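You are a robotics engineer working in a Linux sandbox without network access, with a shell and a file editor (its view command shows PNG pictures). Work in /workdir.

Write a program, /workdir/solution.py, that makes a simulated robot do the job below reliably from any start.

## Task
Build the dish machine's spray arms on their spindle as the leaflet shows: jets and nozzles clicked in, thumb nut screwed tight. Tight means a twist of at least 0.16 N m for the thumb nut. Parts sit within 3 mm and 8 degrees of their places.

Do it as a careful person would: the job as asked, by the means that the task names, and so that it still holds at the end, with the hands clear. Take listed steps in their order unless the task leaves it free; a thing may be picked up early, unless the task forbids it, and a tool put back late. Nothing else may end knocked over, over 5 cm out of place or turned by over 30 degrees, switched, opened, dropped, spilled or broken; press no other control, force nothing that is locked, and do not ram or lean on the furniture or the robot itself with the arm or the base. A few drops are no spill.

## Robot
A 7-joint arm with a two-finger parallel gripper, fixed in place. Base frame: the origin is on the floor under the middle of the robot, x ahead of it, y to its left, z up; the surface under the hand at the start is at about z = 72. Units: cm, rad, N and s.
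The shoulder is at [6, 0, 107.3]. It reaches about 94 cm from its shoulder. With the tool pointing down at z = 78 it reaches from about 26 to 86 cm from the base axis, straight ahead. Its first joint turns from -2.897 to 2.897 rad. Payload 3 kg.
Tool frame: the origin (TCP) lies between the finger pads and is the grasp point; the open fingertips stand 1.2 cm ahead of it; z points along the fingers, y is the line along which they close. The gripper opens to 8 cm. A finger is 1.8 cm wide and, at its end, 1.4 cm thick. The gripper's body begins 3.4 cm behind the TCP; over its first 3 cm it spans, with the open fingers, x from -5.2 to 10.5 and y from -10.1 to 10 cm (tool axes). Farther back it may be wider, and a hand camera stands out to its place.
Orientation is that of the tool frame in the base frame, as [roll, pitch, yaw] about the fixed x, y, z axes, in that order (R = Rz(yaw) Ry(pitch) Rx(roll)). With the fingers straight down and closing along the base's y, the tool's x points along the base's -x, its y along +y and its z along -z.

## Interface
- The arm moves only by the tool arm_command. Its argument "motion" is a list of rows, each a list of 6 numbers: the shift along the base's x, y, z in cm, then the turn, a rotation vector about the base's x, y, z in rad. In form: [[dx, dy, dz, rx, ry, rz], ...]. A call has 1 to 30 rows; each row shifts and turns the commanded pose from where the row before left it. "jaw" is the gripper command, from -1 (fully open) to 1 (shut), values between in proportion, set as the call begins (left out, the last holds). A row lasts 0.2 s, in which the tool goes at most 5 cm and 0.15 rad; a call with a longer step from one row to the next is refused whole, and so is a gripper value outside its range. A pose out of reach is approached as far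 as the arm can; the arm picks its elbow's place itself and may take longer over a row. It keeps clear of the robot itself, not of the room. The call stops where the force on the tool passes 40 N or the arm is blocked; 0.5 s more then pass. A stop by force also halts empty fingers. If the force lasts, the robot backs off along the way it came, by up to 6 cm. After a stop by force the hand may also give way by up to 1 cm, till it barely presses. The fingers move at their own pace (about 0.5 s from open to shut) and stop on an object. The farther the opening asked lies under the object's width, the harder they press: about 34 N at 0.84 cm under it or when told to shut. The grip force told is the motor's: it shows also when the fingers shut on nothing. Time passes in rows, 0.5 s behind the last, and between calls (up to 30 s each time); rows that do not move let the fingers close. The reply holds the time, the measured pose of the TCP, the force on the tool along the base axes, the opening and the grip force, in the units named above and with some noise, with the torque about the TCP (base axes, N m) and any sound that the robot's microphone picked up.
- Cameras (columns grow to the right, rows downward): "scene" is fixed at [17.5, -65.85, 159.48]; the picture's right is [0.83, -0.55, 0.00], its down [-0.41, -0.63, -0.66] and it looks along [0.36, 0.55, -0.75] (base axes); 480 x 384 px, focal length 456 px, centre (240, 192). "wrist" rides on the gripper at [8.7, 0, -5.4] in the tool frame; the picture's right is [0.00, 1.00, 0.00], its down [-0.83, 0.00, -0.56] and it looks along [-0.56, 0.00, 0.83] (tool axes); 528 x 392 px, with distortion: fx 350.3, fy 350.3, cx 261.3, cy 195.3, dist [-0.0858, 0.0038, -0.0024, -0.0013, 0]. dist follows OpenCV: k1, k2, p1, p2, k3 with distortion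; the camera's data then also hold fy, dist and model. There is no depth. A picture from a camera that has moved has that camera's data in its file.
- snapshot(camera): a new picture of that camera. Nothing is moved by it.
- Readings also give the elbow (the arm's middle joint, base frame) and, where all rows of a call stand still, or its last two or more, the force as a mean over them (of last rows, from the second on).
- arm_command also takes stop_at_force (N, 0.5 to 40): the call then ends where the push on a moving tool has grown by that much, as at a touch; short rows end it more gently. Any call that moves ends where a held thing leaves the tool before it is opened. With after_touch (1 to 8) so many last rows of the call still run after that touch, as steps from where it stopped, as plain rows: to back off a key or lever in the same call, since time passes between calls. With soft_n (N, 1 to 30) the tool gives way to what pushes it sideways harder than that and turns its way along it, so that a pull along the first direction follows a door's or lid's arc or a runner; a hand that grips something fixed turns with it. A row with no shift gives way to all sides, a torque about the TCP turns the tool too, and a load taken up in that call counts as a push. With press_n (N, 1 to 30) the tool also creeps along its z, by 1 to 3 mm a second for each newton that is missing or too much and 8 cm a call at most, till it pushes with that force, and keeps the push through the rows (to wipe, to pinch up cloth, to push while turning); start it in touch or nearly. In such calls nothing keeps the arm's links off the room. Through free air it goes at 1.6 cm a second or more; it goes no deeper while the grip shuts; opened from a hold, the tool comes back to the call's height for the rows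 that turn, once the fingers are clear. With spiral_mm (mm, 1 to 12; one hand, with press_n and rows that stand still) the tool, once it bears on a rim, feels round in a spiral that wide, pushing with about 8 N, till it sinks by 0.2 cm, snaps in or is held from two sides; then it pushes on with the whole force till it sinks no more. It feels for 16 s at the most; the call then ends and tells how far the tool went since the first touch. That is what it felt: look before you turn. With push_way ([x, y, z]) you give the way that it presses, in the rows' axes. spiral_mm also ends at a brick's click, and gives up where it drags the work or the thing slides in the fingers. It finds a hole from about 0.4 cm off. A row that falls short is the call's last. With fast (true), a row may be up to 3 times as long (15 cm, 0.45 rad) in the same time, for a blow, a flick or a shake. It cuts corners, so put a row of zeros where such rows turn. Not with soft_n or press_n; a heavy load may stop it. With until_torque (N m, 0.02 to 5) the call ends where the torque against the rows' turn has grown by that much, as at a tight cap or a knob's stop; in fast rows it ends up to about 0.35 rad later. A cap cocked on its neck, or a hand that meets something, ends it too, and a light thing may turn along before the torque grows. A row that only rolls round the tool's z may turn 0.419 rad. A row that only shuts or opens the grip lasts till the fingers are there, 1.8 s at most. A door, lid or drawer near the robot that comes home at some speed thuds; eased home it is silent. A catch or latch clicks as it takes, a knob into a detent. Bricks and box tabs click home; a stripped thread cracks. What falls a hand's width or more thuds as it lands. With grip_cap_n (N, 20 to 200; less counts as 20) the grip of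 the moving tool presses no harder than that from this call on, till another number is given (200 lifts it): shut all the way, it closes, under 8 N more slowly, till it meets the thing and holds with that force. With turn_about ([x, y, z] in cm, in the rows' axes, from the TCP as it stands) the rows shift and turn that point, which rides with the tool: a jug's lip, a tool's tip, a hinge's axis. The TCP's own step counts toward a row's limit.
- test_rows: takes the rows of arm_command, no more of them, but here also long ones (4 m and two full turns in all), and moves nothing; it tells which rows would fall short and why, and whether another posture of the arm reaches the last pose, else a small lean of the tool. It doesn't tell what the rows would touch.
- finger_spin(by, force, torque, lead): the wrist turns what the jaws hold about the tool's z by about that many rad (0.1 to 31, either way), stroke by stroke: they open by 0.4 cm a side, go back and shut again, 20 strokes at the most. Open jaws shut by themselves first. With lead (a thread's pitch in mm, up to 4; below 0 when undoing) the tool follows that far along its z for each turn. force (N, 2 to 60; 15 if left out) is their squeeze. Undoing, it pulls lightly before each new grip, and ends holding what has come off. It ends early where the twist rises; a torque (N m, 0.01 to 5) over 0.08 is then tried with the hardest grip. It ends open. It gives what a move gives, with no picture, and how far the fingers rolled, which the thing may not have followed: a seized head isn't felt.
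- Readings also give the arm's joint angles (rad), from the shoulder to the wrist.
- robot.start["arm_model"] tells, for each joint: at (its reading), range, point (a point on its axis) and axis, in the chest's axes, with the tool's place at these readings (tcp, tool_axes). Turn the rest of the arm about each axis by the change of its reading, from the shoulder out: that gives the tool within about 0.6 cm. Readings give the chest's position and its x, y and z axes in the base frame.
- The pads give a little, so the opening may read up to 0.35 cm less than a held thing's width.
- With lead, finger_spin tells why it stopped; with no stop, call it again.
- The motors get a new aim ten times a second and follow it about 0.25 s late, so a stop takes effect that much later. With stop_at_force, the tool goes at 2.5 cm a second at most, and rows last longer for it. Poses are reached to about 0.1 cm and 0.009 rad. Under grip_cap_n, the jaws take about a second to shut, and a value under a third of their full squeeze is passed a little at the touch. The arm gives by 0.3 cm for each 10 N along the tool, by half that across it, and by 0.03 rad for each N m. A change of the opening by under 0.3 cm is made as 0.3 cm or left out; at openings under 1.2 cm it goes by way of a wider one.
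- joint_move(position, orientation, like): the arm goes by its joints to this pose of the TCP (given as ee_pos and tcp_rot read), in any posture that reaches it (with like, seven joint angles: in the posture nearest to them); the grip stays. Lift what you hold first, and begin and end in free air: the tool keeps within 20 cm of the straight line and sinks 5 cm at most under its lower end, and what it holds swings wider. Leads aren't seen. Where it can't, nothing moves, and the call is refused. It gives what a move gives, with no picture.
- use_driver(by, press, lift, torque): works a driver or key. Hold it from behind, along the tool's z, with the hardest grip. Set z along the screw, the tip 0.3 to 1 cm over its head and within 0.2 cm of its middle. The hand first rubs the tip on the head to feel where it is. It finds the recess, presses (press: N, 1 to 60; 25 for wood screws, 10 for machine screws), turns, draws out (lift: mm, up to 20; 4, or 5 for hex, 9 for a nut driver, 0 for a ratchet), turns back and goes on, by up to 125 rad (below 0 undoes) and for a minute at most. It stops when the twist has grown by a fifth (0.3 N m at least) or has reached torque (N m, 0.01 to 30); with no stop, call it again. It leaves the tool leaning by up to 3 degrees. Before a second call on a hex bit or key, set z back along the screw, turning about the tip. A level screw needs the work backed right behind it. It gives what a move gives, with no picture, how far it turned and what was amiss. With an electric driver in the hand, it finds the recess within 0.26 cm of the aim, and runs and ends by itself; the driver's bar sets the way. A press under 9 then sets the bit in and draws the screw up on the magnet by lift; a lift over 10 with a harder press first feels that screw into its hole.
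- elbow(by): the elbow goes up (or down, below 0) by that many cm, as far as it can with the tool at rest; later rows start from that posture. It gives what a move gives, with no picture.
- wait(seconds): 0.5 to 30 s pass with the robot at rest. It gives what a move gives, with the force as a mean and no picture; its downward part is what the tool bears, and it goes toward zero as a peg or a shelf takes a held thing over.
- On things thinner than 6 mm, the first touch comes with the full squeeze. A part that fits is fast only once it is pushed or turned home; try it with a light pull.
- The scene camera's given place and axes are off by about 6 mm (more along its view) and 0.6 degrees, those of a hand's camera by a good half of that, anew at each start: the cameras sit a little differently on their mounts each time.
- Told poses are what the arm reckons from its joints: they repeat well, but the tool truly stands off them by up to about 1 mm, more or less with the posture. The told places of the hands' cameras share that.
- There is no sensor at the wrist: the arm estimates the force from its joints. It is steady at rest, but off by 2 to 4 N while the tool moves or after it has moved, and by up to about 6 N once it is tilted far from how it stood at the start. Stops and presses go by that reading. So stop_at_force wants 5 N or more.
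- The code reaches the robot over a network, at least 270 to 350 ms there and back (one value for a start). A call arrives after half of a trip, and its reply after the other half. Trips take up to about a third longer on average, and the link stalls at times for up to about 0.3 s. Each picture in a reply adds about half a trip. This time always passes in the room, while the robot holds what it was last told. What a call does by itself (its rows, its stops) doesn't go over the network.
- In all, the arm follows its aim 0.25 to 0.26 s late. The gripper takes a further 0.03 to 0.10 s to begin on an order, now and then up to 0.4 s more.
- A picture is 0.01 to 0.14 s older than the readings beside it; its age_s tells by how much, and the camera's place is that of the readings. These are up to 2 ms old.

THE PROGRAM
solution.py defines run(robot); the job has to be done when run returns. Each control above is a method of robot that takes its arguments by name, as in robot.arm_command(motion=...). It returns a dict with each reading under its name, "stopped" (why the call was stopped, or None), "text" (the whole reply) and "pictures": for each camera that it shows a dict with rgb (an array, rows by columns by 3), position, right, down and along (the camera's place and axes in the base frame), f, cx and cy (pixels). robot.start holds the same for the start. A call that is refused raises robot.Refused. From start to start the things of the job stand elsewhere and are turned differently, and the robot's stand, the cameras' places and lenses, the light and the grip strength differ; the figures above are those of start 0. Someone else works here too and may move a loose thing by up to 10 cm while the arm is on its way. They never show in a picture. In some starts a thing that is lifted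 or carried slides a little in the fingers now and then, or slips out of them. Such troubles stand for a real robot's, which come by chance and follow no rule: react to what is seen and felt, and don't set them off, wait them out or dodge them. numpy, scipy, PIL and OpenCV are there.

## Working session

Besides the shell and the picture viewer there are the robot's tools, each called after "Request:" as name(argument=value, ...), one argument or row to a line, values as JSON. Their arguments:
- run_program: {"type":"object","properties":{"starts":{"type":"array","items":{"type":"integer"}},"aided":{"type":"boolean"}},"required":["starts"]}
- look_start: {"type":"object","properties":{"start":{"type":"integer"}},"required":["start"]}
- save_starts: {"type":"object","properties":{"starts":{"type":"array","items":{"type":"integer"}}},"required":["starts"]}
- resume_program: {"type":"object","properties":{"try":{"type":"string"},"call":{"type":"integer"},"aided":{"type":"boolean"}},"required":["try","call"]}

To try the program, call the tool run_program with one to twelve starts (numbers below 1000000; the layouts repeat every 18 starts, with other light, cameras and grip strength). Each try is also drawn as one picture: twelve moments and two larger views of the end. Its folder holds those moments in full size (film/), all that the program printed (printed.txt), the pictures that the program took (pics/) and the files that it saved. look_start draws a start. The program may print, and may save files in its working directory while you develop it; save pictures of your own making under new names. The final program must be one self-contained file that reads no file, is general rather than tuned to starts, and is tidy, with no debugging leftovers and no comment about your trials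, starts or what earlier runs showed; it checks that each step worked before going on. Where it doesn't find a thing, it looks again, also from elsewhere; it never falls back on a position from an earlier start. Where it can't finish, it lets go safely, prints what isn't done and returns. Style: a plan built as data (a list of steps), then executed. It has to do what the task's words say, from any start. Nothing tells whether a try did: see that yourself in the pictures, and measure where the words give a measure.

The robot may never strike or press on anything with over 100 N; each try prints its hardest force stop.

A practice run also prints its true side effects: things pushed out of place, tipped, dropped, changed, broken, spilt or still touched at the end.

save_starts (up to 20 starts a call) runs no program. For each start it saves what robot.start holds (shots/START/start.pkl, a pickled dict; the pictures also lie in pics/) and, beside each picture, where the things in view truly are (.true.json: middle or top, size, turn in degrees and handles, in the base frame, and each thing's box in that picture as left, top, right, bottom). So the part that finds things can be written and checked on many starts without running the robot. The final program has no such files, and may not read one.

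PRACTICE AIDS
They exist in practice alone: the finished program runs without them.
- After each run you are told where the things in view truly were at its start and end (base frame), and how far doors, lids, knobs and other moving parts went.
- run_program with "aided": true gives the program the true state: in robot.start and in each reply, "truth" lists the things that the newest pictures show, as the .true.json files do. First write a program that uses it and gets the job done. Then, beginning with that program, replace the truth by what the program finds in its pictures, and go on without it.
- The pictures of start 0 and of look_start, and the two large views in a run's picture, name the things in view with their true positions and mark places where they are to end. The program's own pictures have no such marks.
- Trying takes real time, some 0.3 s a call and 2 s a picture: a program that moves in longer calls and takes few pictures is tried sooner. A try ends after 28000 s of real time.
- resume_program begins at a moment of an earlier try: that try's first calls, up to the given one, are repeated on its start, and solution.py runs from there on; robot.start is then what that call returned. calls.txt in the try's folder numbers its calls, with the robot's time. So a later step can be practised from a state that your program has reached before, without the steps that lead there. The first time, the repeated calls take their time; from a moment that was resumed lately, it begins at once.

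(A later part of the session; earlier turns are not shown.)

```bash
cd /workdir && cat src/d_arm.py
```

```text
# --------------------------------------------------------------------- arm

class Hitch(Exception):
    """Something did not go as planned; the step can be tried again."""


class Chain:
    """The arm's joints, for many postures at once."""

    def __init__(self, start):
        model, chest = start["arm_model"], np.array(start["chest position"])
        self.rest, (self.low, self.high) = np.array(model["at"]), np.array(model["range"]).T
        self.pivots, self.axes = np.array(model["point"]) + chest, unit(model["axis"])
        left, _, right = np.linalg.svd(np.array(model["tool_axes"]).T)
        self.tool = pose(model["tcp"] + chest, left @ right)
        self.cross = np.array([np.cross(np.eye(3), axis) for axis in self.axes])

    def forward(self, joints):
        """The tool's poses, and the pivots and axes of the joints."""
        T = np.tile(np.eye(4), (len(joints), 1, 1))
        pivots, axes = [], []
        for turn, pivot, axis, cross in zip((joints - self.rest).T[..., None, None], self.pivots, self.axes, self.cross):
            pivots.append(T[:, :3, :3] @ pivot + T[:, :3, 3])
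            axes.append(T[:, :3, :3] @ axis)
            T[:, :3, :3] = T[:, :3, :3] @ (np.eye(3) + np.sin(turn) * cross + (1 - np.cos(turn)) * cross @ cross)
            T[:, :3, 3] = pivots[-1] - T[:, :3, :3] @ pivot
        return T @ self.tool, np.stack(pivots, 1), np.stack(axes, 1)

    def approach(self, goals, joints, rounds, margin=0.0, upright=0.0):
        """Moves the joints towards the goals by the least turns; gives them and what is left to go."""
        low, high = self.low + margin, self.high - margin
        for count in range(rounds + 1):
            tools, pivots, axes = self.forward(joints)
            error = np.c_[(goals[:, :3, 3] - tools[:, :3, 3]) / 40,
                          Rotation.from_matrix(goals[:, :3, :3] @ tools[:, :3, :3].transpose(0, 2, 1)).as_rotvec()]
            if count == rounds:
                return joints, norm(error, axis=1)
            slopes = np.concatenate([np.cross(axes, tools[:, None, :3, 3] - pivots) / 40, axes], 2)
            wish = -joints * np.eye(7)[2] * upright * (count < rounds - 8)
            error -= np.einsum("nij,ni->nj", slopes, wish)
            free = np.ones(joints.shape)
            for _ in range(2):
                some = slopes * free[..., None]
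                pull = np.linalg.solve(some.transpose(0, 2, 1) @ some + 1e-3 * np.eye(6), error[..., None])
                step = (some @ pull)[..., 0] + wish
                free[((joints <= low) & (step < 0)) | ((joints >= high) & (step > 0))] = 0
            joints = np.clip(joints + step * np.minimum(1, 0.35 / (abs(step).max(1, keepdims=True) + 1e-9)), low, high)

    def postures(self, goals, present):
        """The best posture for each pose, and its strain: 0 is easy, infinite is out of reach."""
        goals = np.asarray(goals)
        wrists = goals[:, :3, 3] - 21 * goals[:, :3, 2]
        base = np.arctan2(wrists[:, 1], wrists[:, 0])
        heading = np.arctan2(-goals[:, 0, 1], goals[:, 1, 1])
        seeds = [np.tile(present, (len(goals), 1))]
        for swing, lap in ((0, 0), (0, 1), (1.9, 0), (-1.9, 0)):
            roll = wrap(base - heading - 0.75 * swing + 0.8) - 0.8
            roll = roll - lap * np.sign(roll + 0.8) * 2 * math.pi
            seeds.append(np.column_stack(np.broadcast_arrays(base, 0.5, 0, 1.8, swing, 1.0, roll)))
        seeds = np.clip(np.concatenate(seeds), self.low, self.high)
        joints, error = self.approach(np.tile(goals, (5, 1, 1)), seeds, 32, margin=0.12, upright=0.3)
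        room = np.minimum(joints - self.low, self.high - joints)
        strain = (ramp(room, 0.5, 0.1).sum(1) + 2 * ramp(joints[:, 3], 1.1, 0.6) + 2 * ramp(abs(joints[:, 2]), 0.2, 1.4)
                  + ramp(joints[:, 5], 0.5, 0.1))
        strain = np.where((error < 0.004) & (joints[:, 3] > 0.6) & (abs(joints[:, 2]) < 1.3), strain, np.inf)
        best = (strain + 0.15 * norm(joints - present, axis=1)).reshape(5, -1).argmin(0) * len(goals) + np.arange(len(goals))
        return joints[best], strain[best]


# The gripper's body, the camera and the last links, as boxes in the tool frame or the camera's.
BODY = np.array([((-2.1, -10.2, -6.4), (2.1, 10.2, -3.4)), ((-3.2, -10.2, -10.6), (3.2, 10.2, -6.4)),
                 ((-5.2, -1.8, -8.2), (-2, 1.8, -4.2)), ((2, -1.5, -10), (8.5, 1.5, -6.8)),
                 ((-4.6, -9, -16), (4.6, 4.6, -10.6)), ((-5.2, -5.2, -29), (5.2, 5.2, -16))])
CAMERA_BODY = np.array([((-1.5, -1.4, -2.7), (1.5, 1.4, 0.1))])
BODY_CORNERS = np.vstack([*corners_of(BODY), apply(MOUNT, corners_of(CAMERA_BODY)[0])])


def box_distance(points, boxes):
    if not len(points):
        return 99.0
    outside = np.maximum(boxes[:, None, 0] - points, points - boxes[:, None, 1])
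    worst = outside.max(-1)
    return worst.min() if worst.min() < 0 else norm(np.maximum(outside, 0), axis=-1).min()


class Obstacles:
    """Everything that the hand must keep clear of, as points, besides the table and the wall."""

    PEGS = np.array([(x, y, 2.55) for x in (-4, 4) for y in (-2.8, 2.8)])
    RIB = np.array([(x, y, -0.02) for x in (-0.4, 0.4) for y in np.arange(-2.4, 2.5, 0.4)])

    def __init__(self, things, without=()):
        clouds = [apply(thing.at, thing.shape.skin) for thing in things if thing not in without]
        for rack in (thing for thing in things if thing.kind == "rack"):
            clouds.append(apply(rack.at, self.PEGS))
            clouds += [apply(pose(thing.middle - 0.2 * Z, rack.at[:3, :3]), self.RIB) for thing in things
                       if thing.kind == "washer" and norm(thing.middle - rack.middle) < 9 and not thing.fitted]
        clouds += [apply(thing.at, BOLTS.skin) for thing in things if thing.kind == "spindle"]
        self.points = np.concatenate(clouds)
        self.tree = cKDTree(self.points)
        self.leaflet = next(thing.at for thing in things if thing.kind == "leaflet")
        self.board = self.points[self.points[:, 2] > TABLE + 3][::4]

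    def _room(self, points):
        return min(points[:, 2].min() - TABLE, 17 - apply(inv(self.leaflet), points)[:, 0].max())

    def fingers(self, tool, gap, with_table=True):
        boxes = finger_boxes(gap) + np.outer((0, 1), 0.05 * Z)
        near = self.points[self.tree.query_ball_point(tool[:3, 3], gap / 2 + 6.5)]
        room = box_distance(apply(inv(tool), near), boxes)
        return min(room, self._room(apply(tool, np.vstack(corners_of(boxes))))) if with_table else room

    def body(self, tool):
        corners = apply(tool, BODY_CORNERS)
        near = self.points[((self.points > corners.min(0) - 2) & (self.points < corners.max(0) + 2)).all(1)]
        local = apply(inv(tool), near)
        return min(box_distance(local, BODY), box_distance(apply(inv(MOUNT), local), CAMERA_BODY), self._room(corners))

    def links(self, pivots):
        spine = np.linspace(pivots[3], pivots[5], 8)
        return min(norm(self.board - spine[:, None], axis=2).min(), self._room(spine)) - 8

    def load(self, shape, T):
        points = apply(T, shape.skin[::2])
        return min(self.tree.query(points, distance_upper_bound=5)[0].min() - 0.3, self._room(points))

    def hand(self, tool, gap, held=None):
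        """The least room round the hand and what it holds, given as (shape, pose in the tool)."""
        room = min(self.fingers(tool, gap), self.body(tool))
        return min(room, self.load(held[0], tool @ held[1])) if held else room


YIELD, STIFFNESS = 0.15, 28.0


def steps_between(a, b, stride=4.0, swing=0.13):
    shift, turn = b[:3, 3] - a[:3, 3], turn_between(a, b)
    count = max(1, math.ceil(max(norm(shift) / stride, norm(turn) / swing)))
    return [nudged(a, np.r_[shift, turn] * k / count) for k in range(1, count + 1)]


class Hand:
    """Moves the tool. Rows add up on the commanded pose, so that pose is kept here as aim."""

    def __init__(self, robot):
        self.robot, self.reply = robot, robot.start
        self.chain, self.eye = Chain(robot.start), Eye()
        self.aim, self.opening = self.measured, OPEN
        self.snapped, self.idle = False, 0.0

    @property
    def measured(self):
        return pose(self.reply["ee_pos"], Rotation.from_euler("xyz", self.reply["tcp_rot"]).as_matrix())

    @property
    def joints(self):
        return np.array(self.reply["joint angles"])

    @property
    def gap(self):
        return self.reply["finger_gap"]

    @property
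    def push(self):
        """How hard the tool bears down, reckoned from the reading that was last taken as idle."""
        return self.reply["contact_force"][2] - self.idle

    def call(self, control, **arguments):
        try:
            self.reply = getattr(self.robot, control)(**arguments)
        except self.robot.Refused as refusal:
            raise Hitch(f"{control} was refused: {refusal}")
        self.snapped |= any(line.startswith("heard") and "snap" in line for line in self.reply["text"].splitlines())
        return self.reply

    def rows(self, poses):
        return [np.r_[b[:3, 3] - a[:3, 3], turn_between(a, b)].tolist() for a, b in zip([self.aim] + poses, poses)]

    def follow(self, poses, **options):
        """Runs through the poses, one to a row; False if it was stopped on the way."""
        for first in range(0, len(poses), 30):
            batch = poses[first:first + 30]
            reply = self.call("arm_command", motion=self.rows(batch), **options)
            if reply["stopped"] or "out of reach" in reply["text"]:
                self.aim = self.measured
                return False
            self.aim = batch[-1]
        return True

    def glide(self, poses):
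        """A move through free air, which ends at rest."""
        if not self.follow(poses + poses[-1:] * 2):
            raise Hitch(f"the arm did not get through: {self.reply['stopped'] or 'out of reach'}")
        off = np.r_[self.aim[:3, 3] - self.measured[:3, 3], turn_between(self.measured, self.aim)]
        if norm(off[:3]) > 0.25 or norm(off[3:]) > 0.016:
            goal, self.aim = self.aim, self.measured
            self.follow(steps_between(self.aim, goal) + [goal] * 2)

    def line(self, goal, stride=4.0):
        self.glide(steps_between(self.aim, goal, stride))

    def creep(self, goal):
        """A short move that also makes up for how far the tool stands off its aim."""
        self.aim = self.measured
        self.line(goal, 0.5)

    def rise(self, by, stride=2.0):
        self.line(shifted(self.aim, Z * by), stride)

    def feel(self, goal, force, stride=0.3):
        """Goes straight for the goal; False if the push grew by that force before it."""
        return self.follow(steps_between(self.aim, goal, stride) + [goal], stop_at_force=force)

    def tare(self):
        self.idle = self.reply["contact_force"][2]

    def bear_down(self, force):
        """Goes down or up step by step till it pushes with this force; after a snap it goes no deeper.

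        Under the load the arm yields outwards, so the aim slants inwards.
        """
        slant = -YIELD * unit(self.aim[:3, 3] * (1, 1, 0)) - Z
        for _ in range(10):
            missing = force - self.push
            if abs(missing) < 2 or (missing > 0 and self.snapped):
                break
            if not self.follow([shifted(self.aim, slant * np.clip(missing / STIFFNESS, -0.5, 0.35))] * 2):
                break

    def open(self, width):
        width = float(np.clip(width, 0, OPEN))
        if width != self.opening:
            self.opening = width
            self.call("arm_command", motion=[[0.0] * 6], jaw=1 - 2 * width / OPEN)

    def turn_nut(self, by, torque, lead):
        """Turns what stands between the fingers stroke by stroke; gives why that ended early, if it did."""
        stopped = self.call("finger_spin", by=by, force=15, torque=torque, lead=lead)["stopped"] or ""
        self.aim, self.opening = self.measured, self.gap
        return stopped

    def look(self):
        picture = self.robot.snapshot(camera="wrist")["pictures"]["wrist"]
        return View(picture, OPEN if self.opening == OPEN else self.gap, self.eye)

    def route(self, goal, posture, obstacles, held):
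        """A way to the goal that goes up, across and down, no higher than it has to; None if there is none."""
        start = self.aim
        low = max(start[2, 3], goal[2, 3])
        for height, detour in ((0, 0), (3, 0), (6, 0), (9, 0), (13, 0), (18, 0), (13, 15), (25, 15)):
            if height and low + height > TABLE + 40:
                continue
            up, over = [shifted(end, Z * (low + height - end[2, 3])) for end in (start, goal)]
            across = self._crossing(up, over, posture, detour)
            way = (steps_between(start, up) + [up] if up[2, 3] > start[2, 3] + 0.01 else []) + across
            way += [over] + steps_between(over, goal) if over[2, 3] > goal[2, 3] + 0.01 else []
            if obstacles is None or self._passes(way, obstacles, held):
                return way
        return None

    def _crossing(self, a, b, posture, detour):
        """Straight from a to b, turning as the joints would on their own shortest way."""
        shares = np.linspace(0, 1, 40)[:, None]
        first = self.chain.approach(a[None], self.joints[None], 10)[0]
        last = self.chain.approach(b[None], posture[None], 10)[0]
        poses = self.chain.forward(first + shares * (last - first))[0]
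        slip_a, slip_b = turn_between(poses[0], a), turn_between(poses[-1], b)
        inward = -unit((a + b)[:3, 3] * (1, 1, 0)) * detour
        way, previous = [], a
        for T, (share,) in zip(poses, shares):
            T = pose(a[:3, 3] + share * (b - a)[:3, 3] + inward * math.sin(math.pi * share),
                     spin((1 - share) * slip_a + share * slip_b) @ T[:3, :3])
            if share == 1 or norm((T - previous)[:3, 3]) > 2.8 or norm(turn_between(previous, T)) > 0.09:
                way += steps_between(previous, T, 4.8, 0.145)
                previous = T
        return way

    def _passes(self, way, obstacles, held):
        """Whether the joints can follow a way, with room that may be scant only near its ends."""
        joints, previous, gap = self.joints[None], self.aim, max(self.gap, 1.0)
        ends = [(end, min(obstacles.hand(end, gap, held), 0.6) - 0.15) for end in (self.aim, way[-1])]
        for T in way:
            for between in steps_between(previous, T, 2.5, 0.1):
                wanted = min(room + 0.15 * norm((between - end)[:2, 3]) + norm(turn_between(end, between))
                             for end, room in ends)
                if obstacles.hand(between, gap, held) < min(wanted, 1.2):
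                    return False
            joints, error = self.chain.approach(T[None], joints, 5, margin=0.02)
            if error[0] > 0.02 or obstacles.links(self.chain.forward(joints)[1][0]) < 1:
                return False
            previous = T
        return True

    def travel(self, goal, obstacles, held=None):
        """Goes to a pose by a clear way, and lifts the elbow there if it has sunk."""
        (posture,), (strain,) = self.chain.postures([goal], self.joints)
        if strain == np.inf or (obstacles and obstacles.hand(goal, max(self.gap, 1.0), held) < -0.2):
            raise Hitch("the hand has no room or no reach where it is to go")
        way = self.route(goal, posture, obstacles, held)
        if way is None:
            self.unwind(goal, posture)
            way = self.route(goal, posture, obstacles, held)
        if way is None:
            raise Hitch("there is no clear way for the hand")
        self.glide(way)
        sunk = self.chain.forward(posture[None])[1][0, 3, 2] - self.reply["elbow"][2]
        if sunk > 2:
            self.call("elbow", by=float(sunk))
            self.creep(goal)

    def unwind(self, goal, posture):
        """Goes high over the table and there, by the joints, into a posture like the one wanted at the goal."""
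        self.follow(steps_between(self.aim, shifted(self.aim, Z * max(0, TABLE + 36 - self.aim[2, 3]))))
        if self.measured[2, 3] < TABLE + 24:
            raise Hitch("the hand does not get high enough to change the arm's posture")
        outward = unit(goal[:3, 3] * (1, 1, 0))
        stations = np.array([pose(reach * outward + Z * (TABLE + 36), goal[:3, :3]) for reach in (56, 62, 50, 68, 44)])
        joints, error = self.chain.approach(stations, np.tile(posture, (len(stations), 1)), 30, 0.1, 0.3)
        best = (error > 0.004).argmin()
        self.call("joint_move", position=stations[best, :3, 3].tolist(), like=joints[best].tolist(),
                  orientation=Rotation.from_matrix(goal[:3, :3]).as_euler("xyz").tolist())
        self.aim = self.measured
```

```bash
cd /workdir && sed -n 1,340p src/f_job.py
```

```text
# --------------------------------------------------------------------- job

# Places of the hand for looking over the table: (distance, bearing from the middle of the work).
SWEEPS = [[(48, -27), (48, 0), (48, 27), (68, 24), (68, 0), (68, -24)],
          [(66, -48), (44, -54), (36, -18), (36, 18), (44, 54), (66, 48), (76, 14), (76, -14)]]
HOSTS = {"red jet": "wash arm", "blue jet": "wash arm", "nozzle": "rinse arm"}
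# The kinds of part that are fetched while one arm, or both, stand on the spindle.
LATER = {"red jet": 1, "blue jet": 1, "spacer": 1, "rinse arm": 1, "nozzle": 2, "washer": 2, "nut": 2}
FEELERS = [0 * X] + [0.14 * level(k * 60 * DEG) for k in (0, 3, 1, 4, 2, 5)]
DITHER = (0, 0, 0.12, -0.12)
# Where a stem that slides along an arm stops on its way over a socket, as distances outward from its middle.
SLIDE = (0.2, 0.12, 0.05, -0.02, -0.09, -0.16, -0.25, 0.1, -0.1, 0)
PRELOAD, ENTERED = 0.2, 0.15
TOUCH_N, IN_GRIP_N, FLAT_N = 6, 27, 33
LEAD_MM, TIGHT_NM = 1.25, 0.3


class Job:
    """The steps of the work. Each checks its result and raises Hitch if it has to be tried again."""

    def __init__(self, robot):
        self.hand, self.world = Hand(robot), World()
        self.planner = Planner(self.hand, self.world)
        scene = robot.start["pictures"]["scene"]
        eye, along = np.array(scene["position"]), np.array(scene["along"])
        self.ahead = bearing(eye + along * (TABLE - eye[2]) / along[2])
        self.held = self.standing = None
        self.top = TABLE + BOSS
        self.heading = 0.0
        self.ghosts = []
        self.searches = self.misses = 0

    @property
    def axis(self):
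        return self.world.one("spindle").at[:3, 3]

    def on_spindle(self, height, heading=0.0):
        return pose((*self.axis[:2], height), spin(Z * heading))

    def to_come(self, kind):
        """The arms as they are to stand on the spindle when a part of this kind is fetched."""
        return self.ghosts[:LATER.get(kind, 0)]

    def move(self, goal):
        if self.held:
            self.hand.travel(goal, self.planner.obstacles(self.held.part), (self.held.part.shape, self.held.hold))
        else:
            self.hand.travel(goal, self.planner.obstacles() if self.world.all("leaflet") else None)

    # Looking

    def views_from(self, tools):
        """Pictures from those of the poses that the hand can get to."""
        views = []
        for tool in tools:
            with contextlib.suppress(Hitch):
                self.move(tool)
                self.hand.open(OPEN)
                views.append(self.hand.look())
        return views

    def views_of(self, points, distance):
        self.free_hand()
        views = []
        for point in points:
            tool = self.planner.viewpoint(point, distance, views)
            views += self.views_from([] if tool is None else [tool])
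        return views

    def sweep(self, places):
        """Pictures from high over the table; each search has them from a little elsewhere."""
        self.free_hand()
        aside = 9 * math.sin(2.4 * self.searches)
        headings = [self.ahead + (degrees + aside) * DEG for _, degrees in places]
        return self.views_from([pose(reach * level(heading) + Z * (TABLE + 32), hand_axes(heading, -15 * DEG))
                                for (reach, _), heading in zip(places, headings)])

    def survey(self):
        """Finds the camera's true place on the hand, the table and all things on it."""
        world, eye = self.world, self.hand.eye
        if not len(world.bare):
            views = self.sweep(SWEEPS[0])
            if not views:
                raise Hitch("the hand does not get over the table")
            calibrate(eye, views)
            for view in views:
                view.layers.clear()
            world.map_table(views)
            world.read(views, small=False)
            true_up(eye, views, [thing for thing in world.things if thing.kind != "leaflet"])
            world.read(views)
        self.search()

    def search(self):
        """Looks for what is missing: where it was last seen, round there, then all over the table."""
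        world, last = self.world, self.world.last_seen
        rounds = [] if last is None else [[last, last], [last + 15 * level(k * math.pi / 2) for k in range(4)]]
        for points in rounds:
            if world.missing():
                self._read(self.views_of(points, 33))
        for places in SWEEPS:
            if world.missing():
                self.searches += 1
                self._read(self.sweep(places))
        if world.missing():
            raise Hitch("not found: " + ", ".join(world.missing()))

    def _read(self, views):
        if views:
            self.world.map_table(views)
            if self.world.arms():
                self.world.follow_arms(views)
            self.world.read(views)

    def study(self, part):
        """Looks at a loose part closely from several sides."""
        self.recognise(part, self.views_of([part.middle] * 3, 20 if part.small else 28))
        part.studied = True

    def recognise(self, part, views):
        if not self.world.recognise(part, views):
            self.world.lose(part, part.middle)
            raise Hitch(f"the {part.kind} is not where it was")

    def measure_spindle(self):
        """Finds the spindle's axis exactly, and from its bolts the heading that the wash arm is to have."""
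        spindle = self.world.one("spindle")
        views = self.views_of([self.axis + 5 * Z] * 2, 24)
        views = [view.without([thing for thing in self.world.things if thing.small]) for view in views]
        spindle.at = fit(views, SPINDLE, spindle.at, [0.5, 0.5, 0.02, 1e-3, 1e-3, 1e-3], FINE)
        if edge_score(views, SPINDLE, spindle.at) < 0.4:
            raise Hitch("the spindle does not show clearly")
        upright = bearing(self.world.one("leaflet").at[:3, 1])
        self.heading = max(upright + np.arange(-44, 45) * DEG,
                           key=lambda heading: edge_score(views, BOLTS, self.on_spindle(TABLE, heading)))
        spindle.at = self.on_spindle(TABLE, self.heading)

    # Taking and laying down

    def plan_grip(self, part, to_fit, near=None):
        grip = to_fit and self.planner.grip(part, True, near=near)
        return grip or self.planner.grip(part, False, near=near)

    def uncover(self, part):
        """Turns the arms, if that lets the fingers get at a part."""
        world = self.world
        arms, across = world.arms(), bearing(part.middle - self.axis) + math.pi / 2
        if not arms or norm((part.middle - self.axis)[:2]) > 32:
            return
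        for headings in itertools.product(*[[arm.heading, *(across + np.array([0, 25, -25, 50, -50]) * DEG)]
                                            for arm in arms]):
            with world.supposing([(arm, self.on_spindle(arm.rest, heading)) for arm, heading in zip(arms, headings)]):
                grip = self.planner.grip(part, False)
            if grip:
                return self.set_arms(headings, 6 * DEG)

    def clear_round(self, part):
        """Moves another part away, if that lets the fingers get at a part."""
        planner = self.planner
        for other in sorted(self.world.things, key=lambda other: norm(other.middle - part.middle))[1:7]:
            if (other.shape.band and not other.fitted and planner.grip(part, False, without=[other])
                    and planner.grip(other, False)):
                self.take(other, to_fit=False)
                return self.lay()

    def take(self, part, to_fit=True):
        """Picks a part up: so that it can be fitted if that is asked and possible, else just to move it."""
        hand = self.hand
        grip = self.plan_grip(part, to_fit)
        if grip is None:
            self.uncover(part)
            grip = self.plan_grip(part, to_fit)
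        if not part.studied and (grip is None or grip.cost > 4 or part.shape is NUT):
            self.study(part)
            grip = self.plan_grip(part, to_fit)
        if grip is None:
            part.studied = False
            self.clear_round(part)
            grip = self.plan_grip(part, to_fit)
        views = []
        for lift in (10, 3.5, 3.5, 3.5):
            if grip is None:
                raise Hitch(f"there is no way to grip the {part.kind}")
            hand.open(min(grip.opening, hand.opening))
            self.move(shifted(grip.tool, Z * lift))
            hand.open(grip.opening)
            views.append(hand.look())
            self.world.follow_arms(views[-1:])
            if self.world.in_sight(part, views):
                self.recognise(part, views)
            before, grip = grip.tool, self.plan_grip(part, to_fit, grip.tool)
            if grip and lift < 5 and norm(turn_between(before, grip.tool)) < 0.3:
                break
        else:
            raise Hitch(f"no grip on the {part.kind} holds good on a closer look")
        self.close_on(grip)
        hand.rise(5, 1.0)
        self.look_at_hold()

    def close_on(self, grip):
        hand, part = self.hand, grip.part
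        hand.open(grip.opening)
        hand.line(shifted(grip.tool, Z * 3))
        hand.aim = hand.measured
        if not hand.feel(grip.tool, 8) and hand.measured[2, 3] > grip.tool[2, 3] + 0.25:
            part.studied = False
            raise Hitch(f"the fingers met something on their way to the {part.kind}")
        hand.open(0)
        if not 0.6 * min(grip.width, part.shape.width) < hand.gap < grip.width + 0.4:
            hand.open(grip.opening)
            self.world.lose(part, part.middle)
            raise Hitch(f"the fingers did not close on the {part.kind} as they should")
        grip.hold = shifted(grip.hold, apply(inv(hand.measured), grip.tool[:3, 3]) * (1, 0, 1))
        self.held, self.misses = grip, 0

    def check_hold(self):
        if self.hand.gap < 0.2:
            part, self.held = self.held.part, None
            self.world.lose(part, self.hand.measured[:3, 3])
            raise Hitch(f"the {part.kind} has slipped out of the fingers")

    def look_at_hold(self):
        """Measures how the part lies in the fingers now; gives the picture and the part as it shows there."""
        view = self.hand.look()
        self.check_hold()
        held, shape = self.held, self.held.part.shape
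        holds = [held.hold, upended(NUT, held.hold)] if shape is NUT else [held.hold]
        held.part.score, held.hold = max((fit_held(view, shape, hold) for hold in holds), key=FIRST)
        return view, Thing(held.part.kind, view.tool @ held.hold)

    def holds_well(self):
        """Whether the held part lies in the fingers so that it can be fitted."""
        shape, hold = self.held.part.shape, self.held.hold
        return (abs(hold[1, 2]) < 0.1 and abs(self.hand.gap - shape.width) < 0.45 and self.misses < 4
                and fitting_cost(shape, hold, lenient=0.2)[0] < np.inf)

    def let_go(self, play=1.2):
        self.hand.open(max(self.held.width, self.hand.gap) + play)
        self.held = None

    def lay(self):
        """Lays the held part on a bare place of the table, from where it is easy to fit."""
        hand, held = self.hand, self.held
        part, extra = held.part, self.to_come(held.part.kind)
        tool = self.planner.spot(held, extra)
        tool = self.planner.spot(held, extra, choosy=False) if tool is None else tool
        if tool is None:
            raise Hitch(f"there is no place to lay the {part.kind}")
        self.move(shifted(tool, Z * 4))
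        self.look_at_hold()
        tool = pose((*tool[:2, 3], 0), spin(Z * bearing(np.cross(tool[:3, 1], Z)))) @ laying(part.shape, held.hold)[1]
        hand.line(shifted(tool, Z * 2))
        hand.feel(tool, 6, 0.2)
        self.check_hold()
        part.at, part.studied = at_rest(part.shape, hand.measured @ held.hold), False
        self.let_go()
        hand.rise(6)

    def free_hand(self):
        if self.held:
            self.lay()

    def fetch(self, kind):
        """Gets a part of a kind into the hand so that it can be fitted, by way of the table if need be."""
        for _ in range(5):
            if self.held and self.held.part.kind == kind and self.holds_well():
                return self.held
            self.free_hand()
            if not self.world.loose(kind):
                self.search()
            self.take(min(self.world.loose(kind), key=lambda part: norm(part.middle - self.hand.aim[:3, 3])))
        raise Hitch(f"the {kind} does not come to lie so that it can be fitted")

    def make_room(self):
        """Picks the headings at which the arms are filled, and moves the parts away that they would cover."""
        world = self.world
        self.ghosts = self.ghosts or self.planner.working_arms()
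        for kind in LATER:
            for _ in range(3 * KINDS[kind][2]):
                self.free_hand()
                self.search()
                covered = [part for part in world.loose(kind) if norm((part.middle - self.axis)[:2]) < 32
                           and self.planner.grip(part, True, self.to_come(kind)) is None]
                if not covered:
                    break
                self.take(min(covered, key=lambda part: norm(part.middle - self.hand.aim[:3, 3])), to_fit=False)
        self.free_hand()

    # Turning the arms

    def set_arms(self, headings, within):
        """Turns the fitted arms, the lower one first, till they stand at these headings."""
        arms = self.world.arms()
        for _ in range(8):
            self.world.follow_arms(self.views_of([self.axis + 8 * Z], 32))
            turns = [(arm, wrap(heading - arm.heading, math.pi)) for arm, heading in zip(arms, headings)]
            turns = [(arm, turn) for arm, turn in turns if abs(turn) > within]
            if not turns:
                return
            options = [(arm, angle) for arm, turn in turns
                       for angle in (turn, turn - math.copysign(math.pi, turn), turn / 2)]
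            for arm, angle in options + [(arms[-1], math.pi / 4), (arms[-1], -math.pi / 4)]:
                way = self.planner.turning(arm, angle)
                if way:
                    self.turn(arm, angle, way)
                    break
        raise Hitch("the arms do not come to their headings")

    def turn(self, arm, angle, way):
        hand, bar = self.hand, arm.shape.bar
        hand.open(bar + 1.6)
        self.move(shifted(way[0], 5 * Z))
        if not hand.feel(way[0], 8):
            raise Hitch(f"the fingers met something on their way to the {arm.kind}")
        hand.open(bar + 0.3)
        hand.glide(way[1:] + way[-1:] * 3)
        hand.open(bar + 1.6)
        self.world.place(arm, arm.at @ pose(axes=spin(Z * angle)))
        hand.rise(8)

    def cross_arms(self, within=3 * DEG):
        """Turns the arms to the headings that the leaflet shows."""
        self.set_arms([self.heading, self.heading + math.pi / 2], within)

    # Fitting

    def over_tip(self, spins=ROUND, heading=0.0):
        """Brings the held part just over the spindle's tip; gives the pose at which it meets the tip."""
        hand, held, spindle = self.hand, self.held, self.world.one("spindle")
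        seat = self.on_spindle(TABLE + TIP - 0.5, heading)
        tool = self.planner.threading(held, seat, spins)
        tool = self.planner.threading(held, seat) if tool is None else tool
        if tool is None:
            self.lay()
            raise Hitch(f"the {held.part.kind} can't be brought over the spindle as it is held")
        self.move(shifted(tool, Z * 2.7))
        view, shown = self.look_at_hold()
        if not self.holds_well():
```

```bash
cd /workdir && sed -n 341,700p src/f_job.py
```

```text
            raise Hitch(f"the {held.part.kind} has slid in the fingers")
        views = [view.without([shown] + self.world.fitted())]
        at = fit(views, SPINDLE, spindle.at, [0.03, 0.03, 0.02, 1e-3, 1e-3, 1e-3], FINE[1:])
        tool = aligned(tool, held.hold, shifted(at, Z * TIP))
        hand.line(shifted(tool, Z * 1.2), 1.0)
        hand.creep(shifted(tool, Z * 0.5))
        hand.aim = hand.measured
        return tool

    def feel_in(self, tool, depth, enough):
        """Lowers the held part by depth, feeling round where it catches; False unless it sinks by enough."""
        hand = self.hand
        for aside in FEELERS:
            start = shifted(tool, aside)
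            if aside.any():
                hand.creep(shifted(start, Z * min(0.3, hand.measured[2, 3] + 0.25 - tool[2, 3])))
            hand.feel(shifted(start, -depth * Z), 8, 0.2)
            self.check_hold()
            if hand.measured[2, 3] < tool[2, 3] - enough:
                return True
        return False

    def thread(self, kind):
        """Slips a ring or an arm over the spindle and lets it down onto the stack."""
        hand, world = self.hand, self.world
        held = self.fetch(kind)
        part = held.part
        ghosts = [ghost for ghost in self.ghosts if ghost.kind == kind]
        tool = self.over_tip((0, math.pi), ghosts[0].heading) if ghosts else self.over_tip()
        obstacles = self.planner.obstacles(part)
        depth = TABLE + TIP - self.top
        depth = next((down - 0.1 for down in np.arange(1.6, depth, 0.1)
                      if obstacles.body(shifted(tool, -down * Z)) < 0.3
                      or obstacles.fingers(shifted(tool, -down * Z), held.width + 1) < 0.05), depth)
        if not self.feel_in(tool, depth, min(depth - 0.25, TIP - SHOULDER + 0.5)):
            hand.line(shifted(tool, 1.5 * Z))
            self.misses += 2
            raise Hitch(f"the {kind} caught on the spindle")
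        seat = self.on_spindle(self.top, bearing((hand.measured @ held.hold)[:3, 0]))
        self.let_go()
        part.at, part.rest, part.fitted = seat, self.top, True
        hand.line(shifted(tool, 3 * Z))
        hand.open(OPEN)
        if not self.shows(part):
            world.lose(part, self.axis)
            raise Hitch(f"the {kind} does not show in its place")
        self.top += part.shape.high[2]

    def shows(self, part):
        """Whether a fitted part is seen in its place, from here or else from two other sides."""
        return self.sits(part, [self.hand.look()]) or self.sits(part, self.views_of([part.middle] * 2, 20))

    def sits(self, part, views):
        self.world.follow_arms(views)
        above = [thing for thing in self.world.fitted() if thing.at[2, 3] > part.at[2, 3] + 0.1]
        views = [view.without(above) for view in views]
        at = fit(views, part.shape, part.at, [0.1, 0.1, 0.15, 0.03, 0.03, 0.02], FINE)
        part.score = agreement(views, part.shape, at, part.colour)
        return part.score > 0.33 and norm((at - part.at)[:3, 3]) < 0.3

    def plug(self, kind, reach):
        """Clicks a jet or a nozzle into the socket at this reach along its arm."""
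        arm = self.world.one(HOSTS[kind])
        if self.standing is None:
            self.set_in(kind, arm, reach)
        part = self.standing
        if not self.clicked_in(part, reach):
            self.press_home(part, reach)
        part.at, self.standing = arm.at @ pose((reach, 0, arm.shape.seat)), None

    def set_in(self, kind, arm, reach):
        """Fetches a part, sets its stem into a socket and pushes it in."""
        hand = self.hand
        if self.planner.reaches(arm, reach) == np.inf:
            self.set_arms([ghost.heading for ghost in self.ghosts], 4 * DEG)
        part = self.fetch(kind).part
        tool = self.over_socket(arm, reach)
        hand.snapped = False
        depth = self.slide_in(tool, arm, reach)
        self.check_hold()
        if not hand.snapped and not (ENTERED < depth < 0.05 - part.shape.low[2] and self.at_socket(arm, reach)):
            hand.aim = hand.measured
            hand.line(shifted(hand.aim, Z * (tool[2, 3] + 1.0 - hand.aim[2, 3])), 0.3)
            self.misses += 1
            raise Hitch(f"the {kind} missed its socket")
        self.push_in(arm, reach)
        hand.line(shifted(hand.aim, Z * (tool[2, 3] + 2.2 - hand.aim[2, 3])), 0.5)
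        hand.line(hovering(tool, 2.6))

    def push_in(self, arm, reach):
        """Pushes the held part into its socket as hard as the grip allows, and lets go of it gently."""
        hand, part = self.hand, self.held.part
        if not hand.snapped:
            self.right_stem(arm, reach)
        hand.bear_down(IN_GRIP_N)
        hand.bear_down(TOUCH_N)
        self.check_hold()
        level_arm, tipped_arm = (self.world.stance(arm, arm.heading, side) for side in (0, np.sign(reach)))
        hand.aim = hand.measured
        hand.follow(steps_between(hand.aim, level_arm @ inv(tipped_arm) @ hand.aim, 0.15, 0.02))
        self.let_go(0.8)
        part.host, part.fitted, self.standing = arm, True, part
        part.at = arm.at @ pose((reach, 0, arm.shape.seat + (0 if hand.snapped else 0.4)))

    def slide_in(self, tool, arm, reach):
        """Stands the stem on the bar, which keeps the arm from spinning away, and slides it into the socket.

        Gives how far the stem has sunk below the face of the bar.
        """
        hand, pushed = self.hand, self.world.stance(arm, arm.heading, np.sign(reach))
        start, outward = landing(tool, arm, reach), pushed[:3, 0] * np.sign(reach)
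        beside = (landing(mouth(arm, reach), arm, reach) - mouth(arm, reach))[:3, 3] @ outward
        tipping = apply(pushed - arm.at, np.array([reach, 0, arm.shape.seat]))
        start = shifted(start, outward * (tipping @ level(bearing(outward))))
        hand.line(shifted(start, Z * 1.3), 1.5)
        for up in (0.9, 0.6):
            hand.creep(shifted(start, Z * up))
        hand.aim = hand.measured
        hand.tare()
        hand.feel(shifted(start, Z * (tipping[2] - 0.8)), TOUCH_N, 0.1)
        if abs((hand.measured - start)[2, 3] - tipping[2]) > 0.6:
            return np.inf
        face = shifted(start, Z * (hand.measured - start)[2, 3] - beside * outward)
        hand.follow([shifted(face, beside * outward - PRELOAD * Z)] * 2)
        for offset in SLIDE:
            hand.follow(steps_between(hand.aim, shifted(face, offset * outward - PRELOAD * Z), 0.1))
            if (hand.measured - hand.aim)[2, 3] < 0.03:
                break
        hand.feel(shifted(hand.aim, -1.2 * Z), 7, 0.1)
        return (face - hand.measured)[2, 3]

    def at_socket(self, arm, reach):
        """False if a picture shows the held part's stem to be elsewhere than at the socket."""
        view, shown = self.look_at_hold()
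        self.world.follow_arms([view], [shown])
        end = apply(shown.at, shown.shape.low * Z)
        return arm.score < 0.5 or norm((end - mouth(arm, reach)[:3, 3])[:2]) < 0.9

    def right_stem(self, arm, reach):
        """Turns the held part about the end of its stem into line with the socket."""
        hand, held = self.hand, self.held
        hand.aim, end = hand.measured, held.hold @ pose(held.part.shape.low * Z)
        goal = aligned(hand.aim, end, pose((hand.aim @ end)[:3, 3], mouth(arm, reach)[:3, :3]))
        hand.follow(steps_between(hand.aim, goal, 0.1, 0.025) + [goal])

    def press_home(self, part, reach):
        """Presses a part that stands in its socket home with the tips of the shut fingers."""
        hand, arm, tips = self.hand, part.host, part.shape.high[2] + 1.2
        for up in (4.0, 1.6):
            self.move(shifted(self.above(part, mouth(arm, reach), tips, 0, arm.at[:3, 1]), Z * up))
            hand.open(0)
            if self.clicked_in(part, reach):
                return
        hand.snapped = False
        if norm(part.at[:3, 2] - arm.at[:3, 2]) > (7 if self.misses % 2 else 11) * DEG:
            self.straighten(part, reach)
            if self.clicked_in(part, reach):
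                return
        tool = self.above(part, mouth(arm, reach), tips, 0, hand.aim[:3, 1])
        self.move(shifted(tool, Z * 1.0))
        hand.creep(shifted(tool, Z * 0.6))
        hand.tare()
        hand.feel(shifted(tool, -2.2 * Z), TOUCH_N, 0.1)
        hand.bear_down(FLAT_N)
        pressed = hand.push > FLAT_N - 4
        hand.bear_down(TOUCH_N)
        hand.aim = hand.measured
        hand.line(shifted(hand.aim, Z * (tool[2, 3] + 1.6 - hand.aim[2, 3])), 0.4)
        if not self.clicked_in(part, reach, pressed and self.misses > 1):
            self.misses += 1
            raise Hitch(f"the {part.kind} did not click in")

    def straighten(self, part, reach):
        """Takes hold of a part just as it leans in its socket, and pushes it in straight."""
        hand, opening = self.hand, part.shape.width + 1.4
        tool = self.above(part, part.at, 1.3, opening, unit(np.cross(part.at[:3, 2], Z)))
        self.move(shifted(tool, Z * 3))
        hand.open(opening)
        hand.creep(shifted(tool, Z * 2))
        hand.feel(tool, 8)
        hand.tare()
        hand.open(part.shape.width + 0.3)
        hand.open(0)
        self.held, self.standing = Grip(part, tool, inv(hand.measured) @ part.at, part.shape.width), None
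        part.host, part.fitted, arm = None, False, part.host
        hand.bear_down(TOUCH_N)
        self.push_in(arm, reach)
        hand.line(shifted(hand.aim, Z * 3), 0.5)
        hand.open(0)

    def above(self, part, frame, height, gap, across):
        tool = self.planner.above(part, frame[:3, :3], height, gap, across)
        if tool is None:
            raise Hitch(f"the fingers have no room over the {part.kind}")
        return tool

    def clicked_in(self, part, reach, pressed=False):
        """Looks how a part stands in its socket. It is home if it snapped and sits low, or lies flush once pressed."""
        world, views, snapped = self.world, [self.hand.look()], self.hand.snapped
        world.follow_arms(views)
        if not world.follow_stem(part, reach, views, snapped):
            views = self.views_of([part.middle] * 2, 18)
            world.follow_arms(views)
            if not world.follow_stem(part, reach, views, snapped):
                self.standing = None
                world.lose(part, part.middle)
                raise Hitch(f"the {part.kind} has fallen out of its socket")
        proud = (inv(part.host.at) @ part.at)[2, 3] - part.host.shape.seat
        return proud < 0.45 if snapped else pressed and proud < 0.1

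    def over_socket(self, arm, reach):
        """Brings the held part near a socket and looks at both; gives the pose at which the stem meets the mouth."""
        held, world = self.held, self.world
        for up in (HIGHER, 0, 0, 0):
            found = self.planner.plugging(held, arm, reach)
            if found is None:
                self.set_arms([ghost.heading for ghost in self.ghosts], 4 * DEG)
                raise Hitch(f"the socket for the {held.part.kind} is out of reach")
            planned, tool = mouth(arm, reach), found[1]
            self.move(shifted(hovering(tool), Z * up))
            view, shown = self.look_at_hold()
            world.follow_arms([view], [shown])
            if not self.holds_well():
                raise Hitch(f"the {held.part.kind} has slid in the fingers")
            if up == 0 and norm((mouth(arm, reach) - planned)[:3, 3]) < 0.6:
                break
        views = [view.without([shown] + world.riders(arm))]
        guess = arm.at @ pose((reach, 0, arm.shape.seat))
        seen = fit(views, arm.shape.socket, guess, [0.1, 0.1, 0.002, 1e-3, 1e-3, 5e-3], FINE)
        dither = DITHER[self.misses % len(DITHER)] * arm.at[:3, 1]
        target = shifted(mouth(arm, reach), (seen - guess)[:3, 3] + dither)
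        return aligned(tool, held.hold @ pose(held.part.shape.low * Z), target)

    def screw(self):
        """Starts the nut on the thread and turns it tight."""
        hand, headings = self.hand, np.array([arm.heading for arm in self.world.arms()])
        self.fetch("nut")
        if abs(wrap(headings - [arm.heading for arm in self.world.arms()], math.pi)).max() > 5 * DEG:
            self.cross_arms()
        grip = self.fetch("nut")
        part, tool = grip.part, self.over_tip()
        if not self.feel_in(tool, 0.9, 0.15):
            hand.line(shifted(tool, 1.5 * Z))
            self.misses += 2
            raise Hitch("the nut caught on the spindle's tip")
        tight = "torque asked" in self.spin_nut(31, TIGHT_NM, LEAD_MM)
        self.held, tool = None, hand.aim
        part.at, part.fitted = self.on_spindle(self.top), True
        hand.rise(4)
        hand.open(OPEN)
        if not (tight and self.shows(part)):
            self.unscrew(grip, tool)
            raise Hitch("the nut did not run down tight")

    def spin_nut(self, by, torque, lead):
        """Turns the nut on and on till something stops that; gives the reason."""
        stops = (self.hand.turn_nut(by, torque, lead) for _ in range(5))
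        return next(filter(None, stops), "")

    def unscrew(self, grip, tool):
        """Takes a nut that has not run down properly off the spindle again."""
        hand = self.hand
        self.move(shifted(tool, 3 * Z))
        hand.open(grip.opening)
        hand.feel(tool, 8)
        self.spin_nut(-31, 2 * TIGHT_NM, -LEAD_MM)
        hand.open(0)
        self.held, grip.part.fitted = grip, False
        if not hand.feel(shifted(hand.aim, 3 * Z), 12):
            self.let_go()
            self.world.lose(grip.part, self.axis)

    def recover(self):
        """Gets the hand clear after a hitch."""
        hand = self.hand
        hand.aim = hand.measured
        with contextlib.suppress(Hitch):
            if self.held:
                self.check_hold()
        with contextlib.suppress(Hitch):
            if hand.aim[2, 3] < TABLE + 25:
                hand.rise(4)


PLAN = [
    ("find the parts", Job.survey),
    ("measure the spindle", Job.measure_spindle),
    ("clear the space round the spindle", Job.make_room),
    ("bearing on the spindle", Job.thread, "bearing"),
    ("wash arm on the spindle", Job.thread, "wash arm"),
    ("first blue jet in an inner socket", Job.plug, "blue jet", 6.5),
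    ("first red jet in an outer socket", Job.plug, "red jet", -12.5),
    ("second red jet in an outer socket", Job.plug, "red jet", 12.5),
    ("second blue jet in an inner socket", Job.plug, "blue jet", -6.5),
    ("spacer on the spindle", Job.thread, "spacer"),
    ("rinse arm on the spindle", Job.thread, "rinse arm"),
    ("first nozzle in the rinse arm", Job.plug, "nozzle", 5.5),
    ("second nozzle in the rinse arm", Job.plug, "nozzle", -11.0),
    ("third nozzle in the rinse arm", Job.plug, "nozzle", 11.0),
    ("fourth nozzle in the rinse arm", Job.plug, "nozzle", -5.5),
    ("washer on the spindle", Job.thread, "washer"),
    ("arms crossed", Job.cross_arms),
    ("thumb nut screwed tight", Job.screw),
    ("arms still crossed", Job.cross_arms, 6 * DEG),
]
TRIES = 8


def run(robot):
    job = Job(robot)
    for index, (name, action, *arguments) in enumerate(PLAN):
        for failures in range(TRIES):
            job.planner.unrest = 0.5 * max(0, failures - 1)
            try:
                action(job, *arguments)
                break
            except Hitch as hitch:
                print(f"{name}: {hitch}")
                job.recover()
        else:
            with contextlib.suppress(Hitch):
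                job.free_hand()
            print("Not done: " + "; ".join(step[0] for step in PLAN[index:]))
            return
    print("The spray arms are built.")
```

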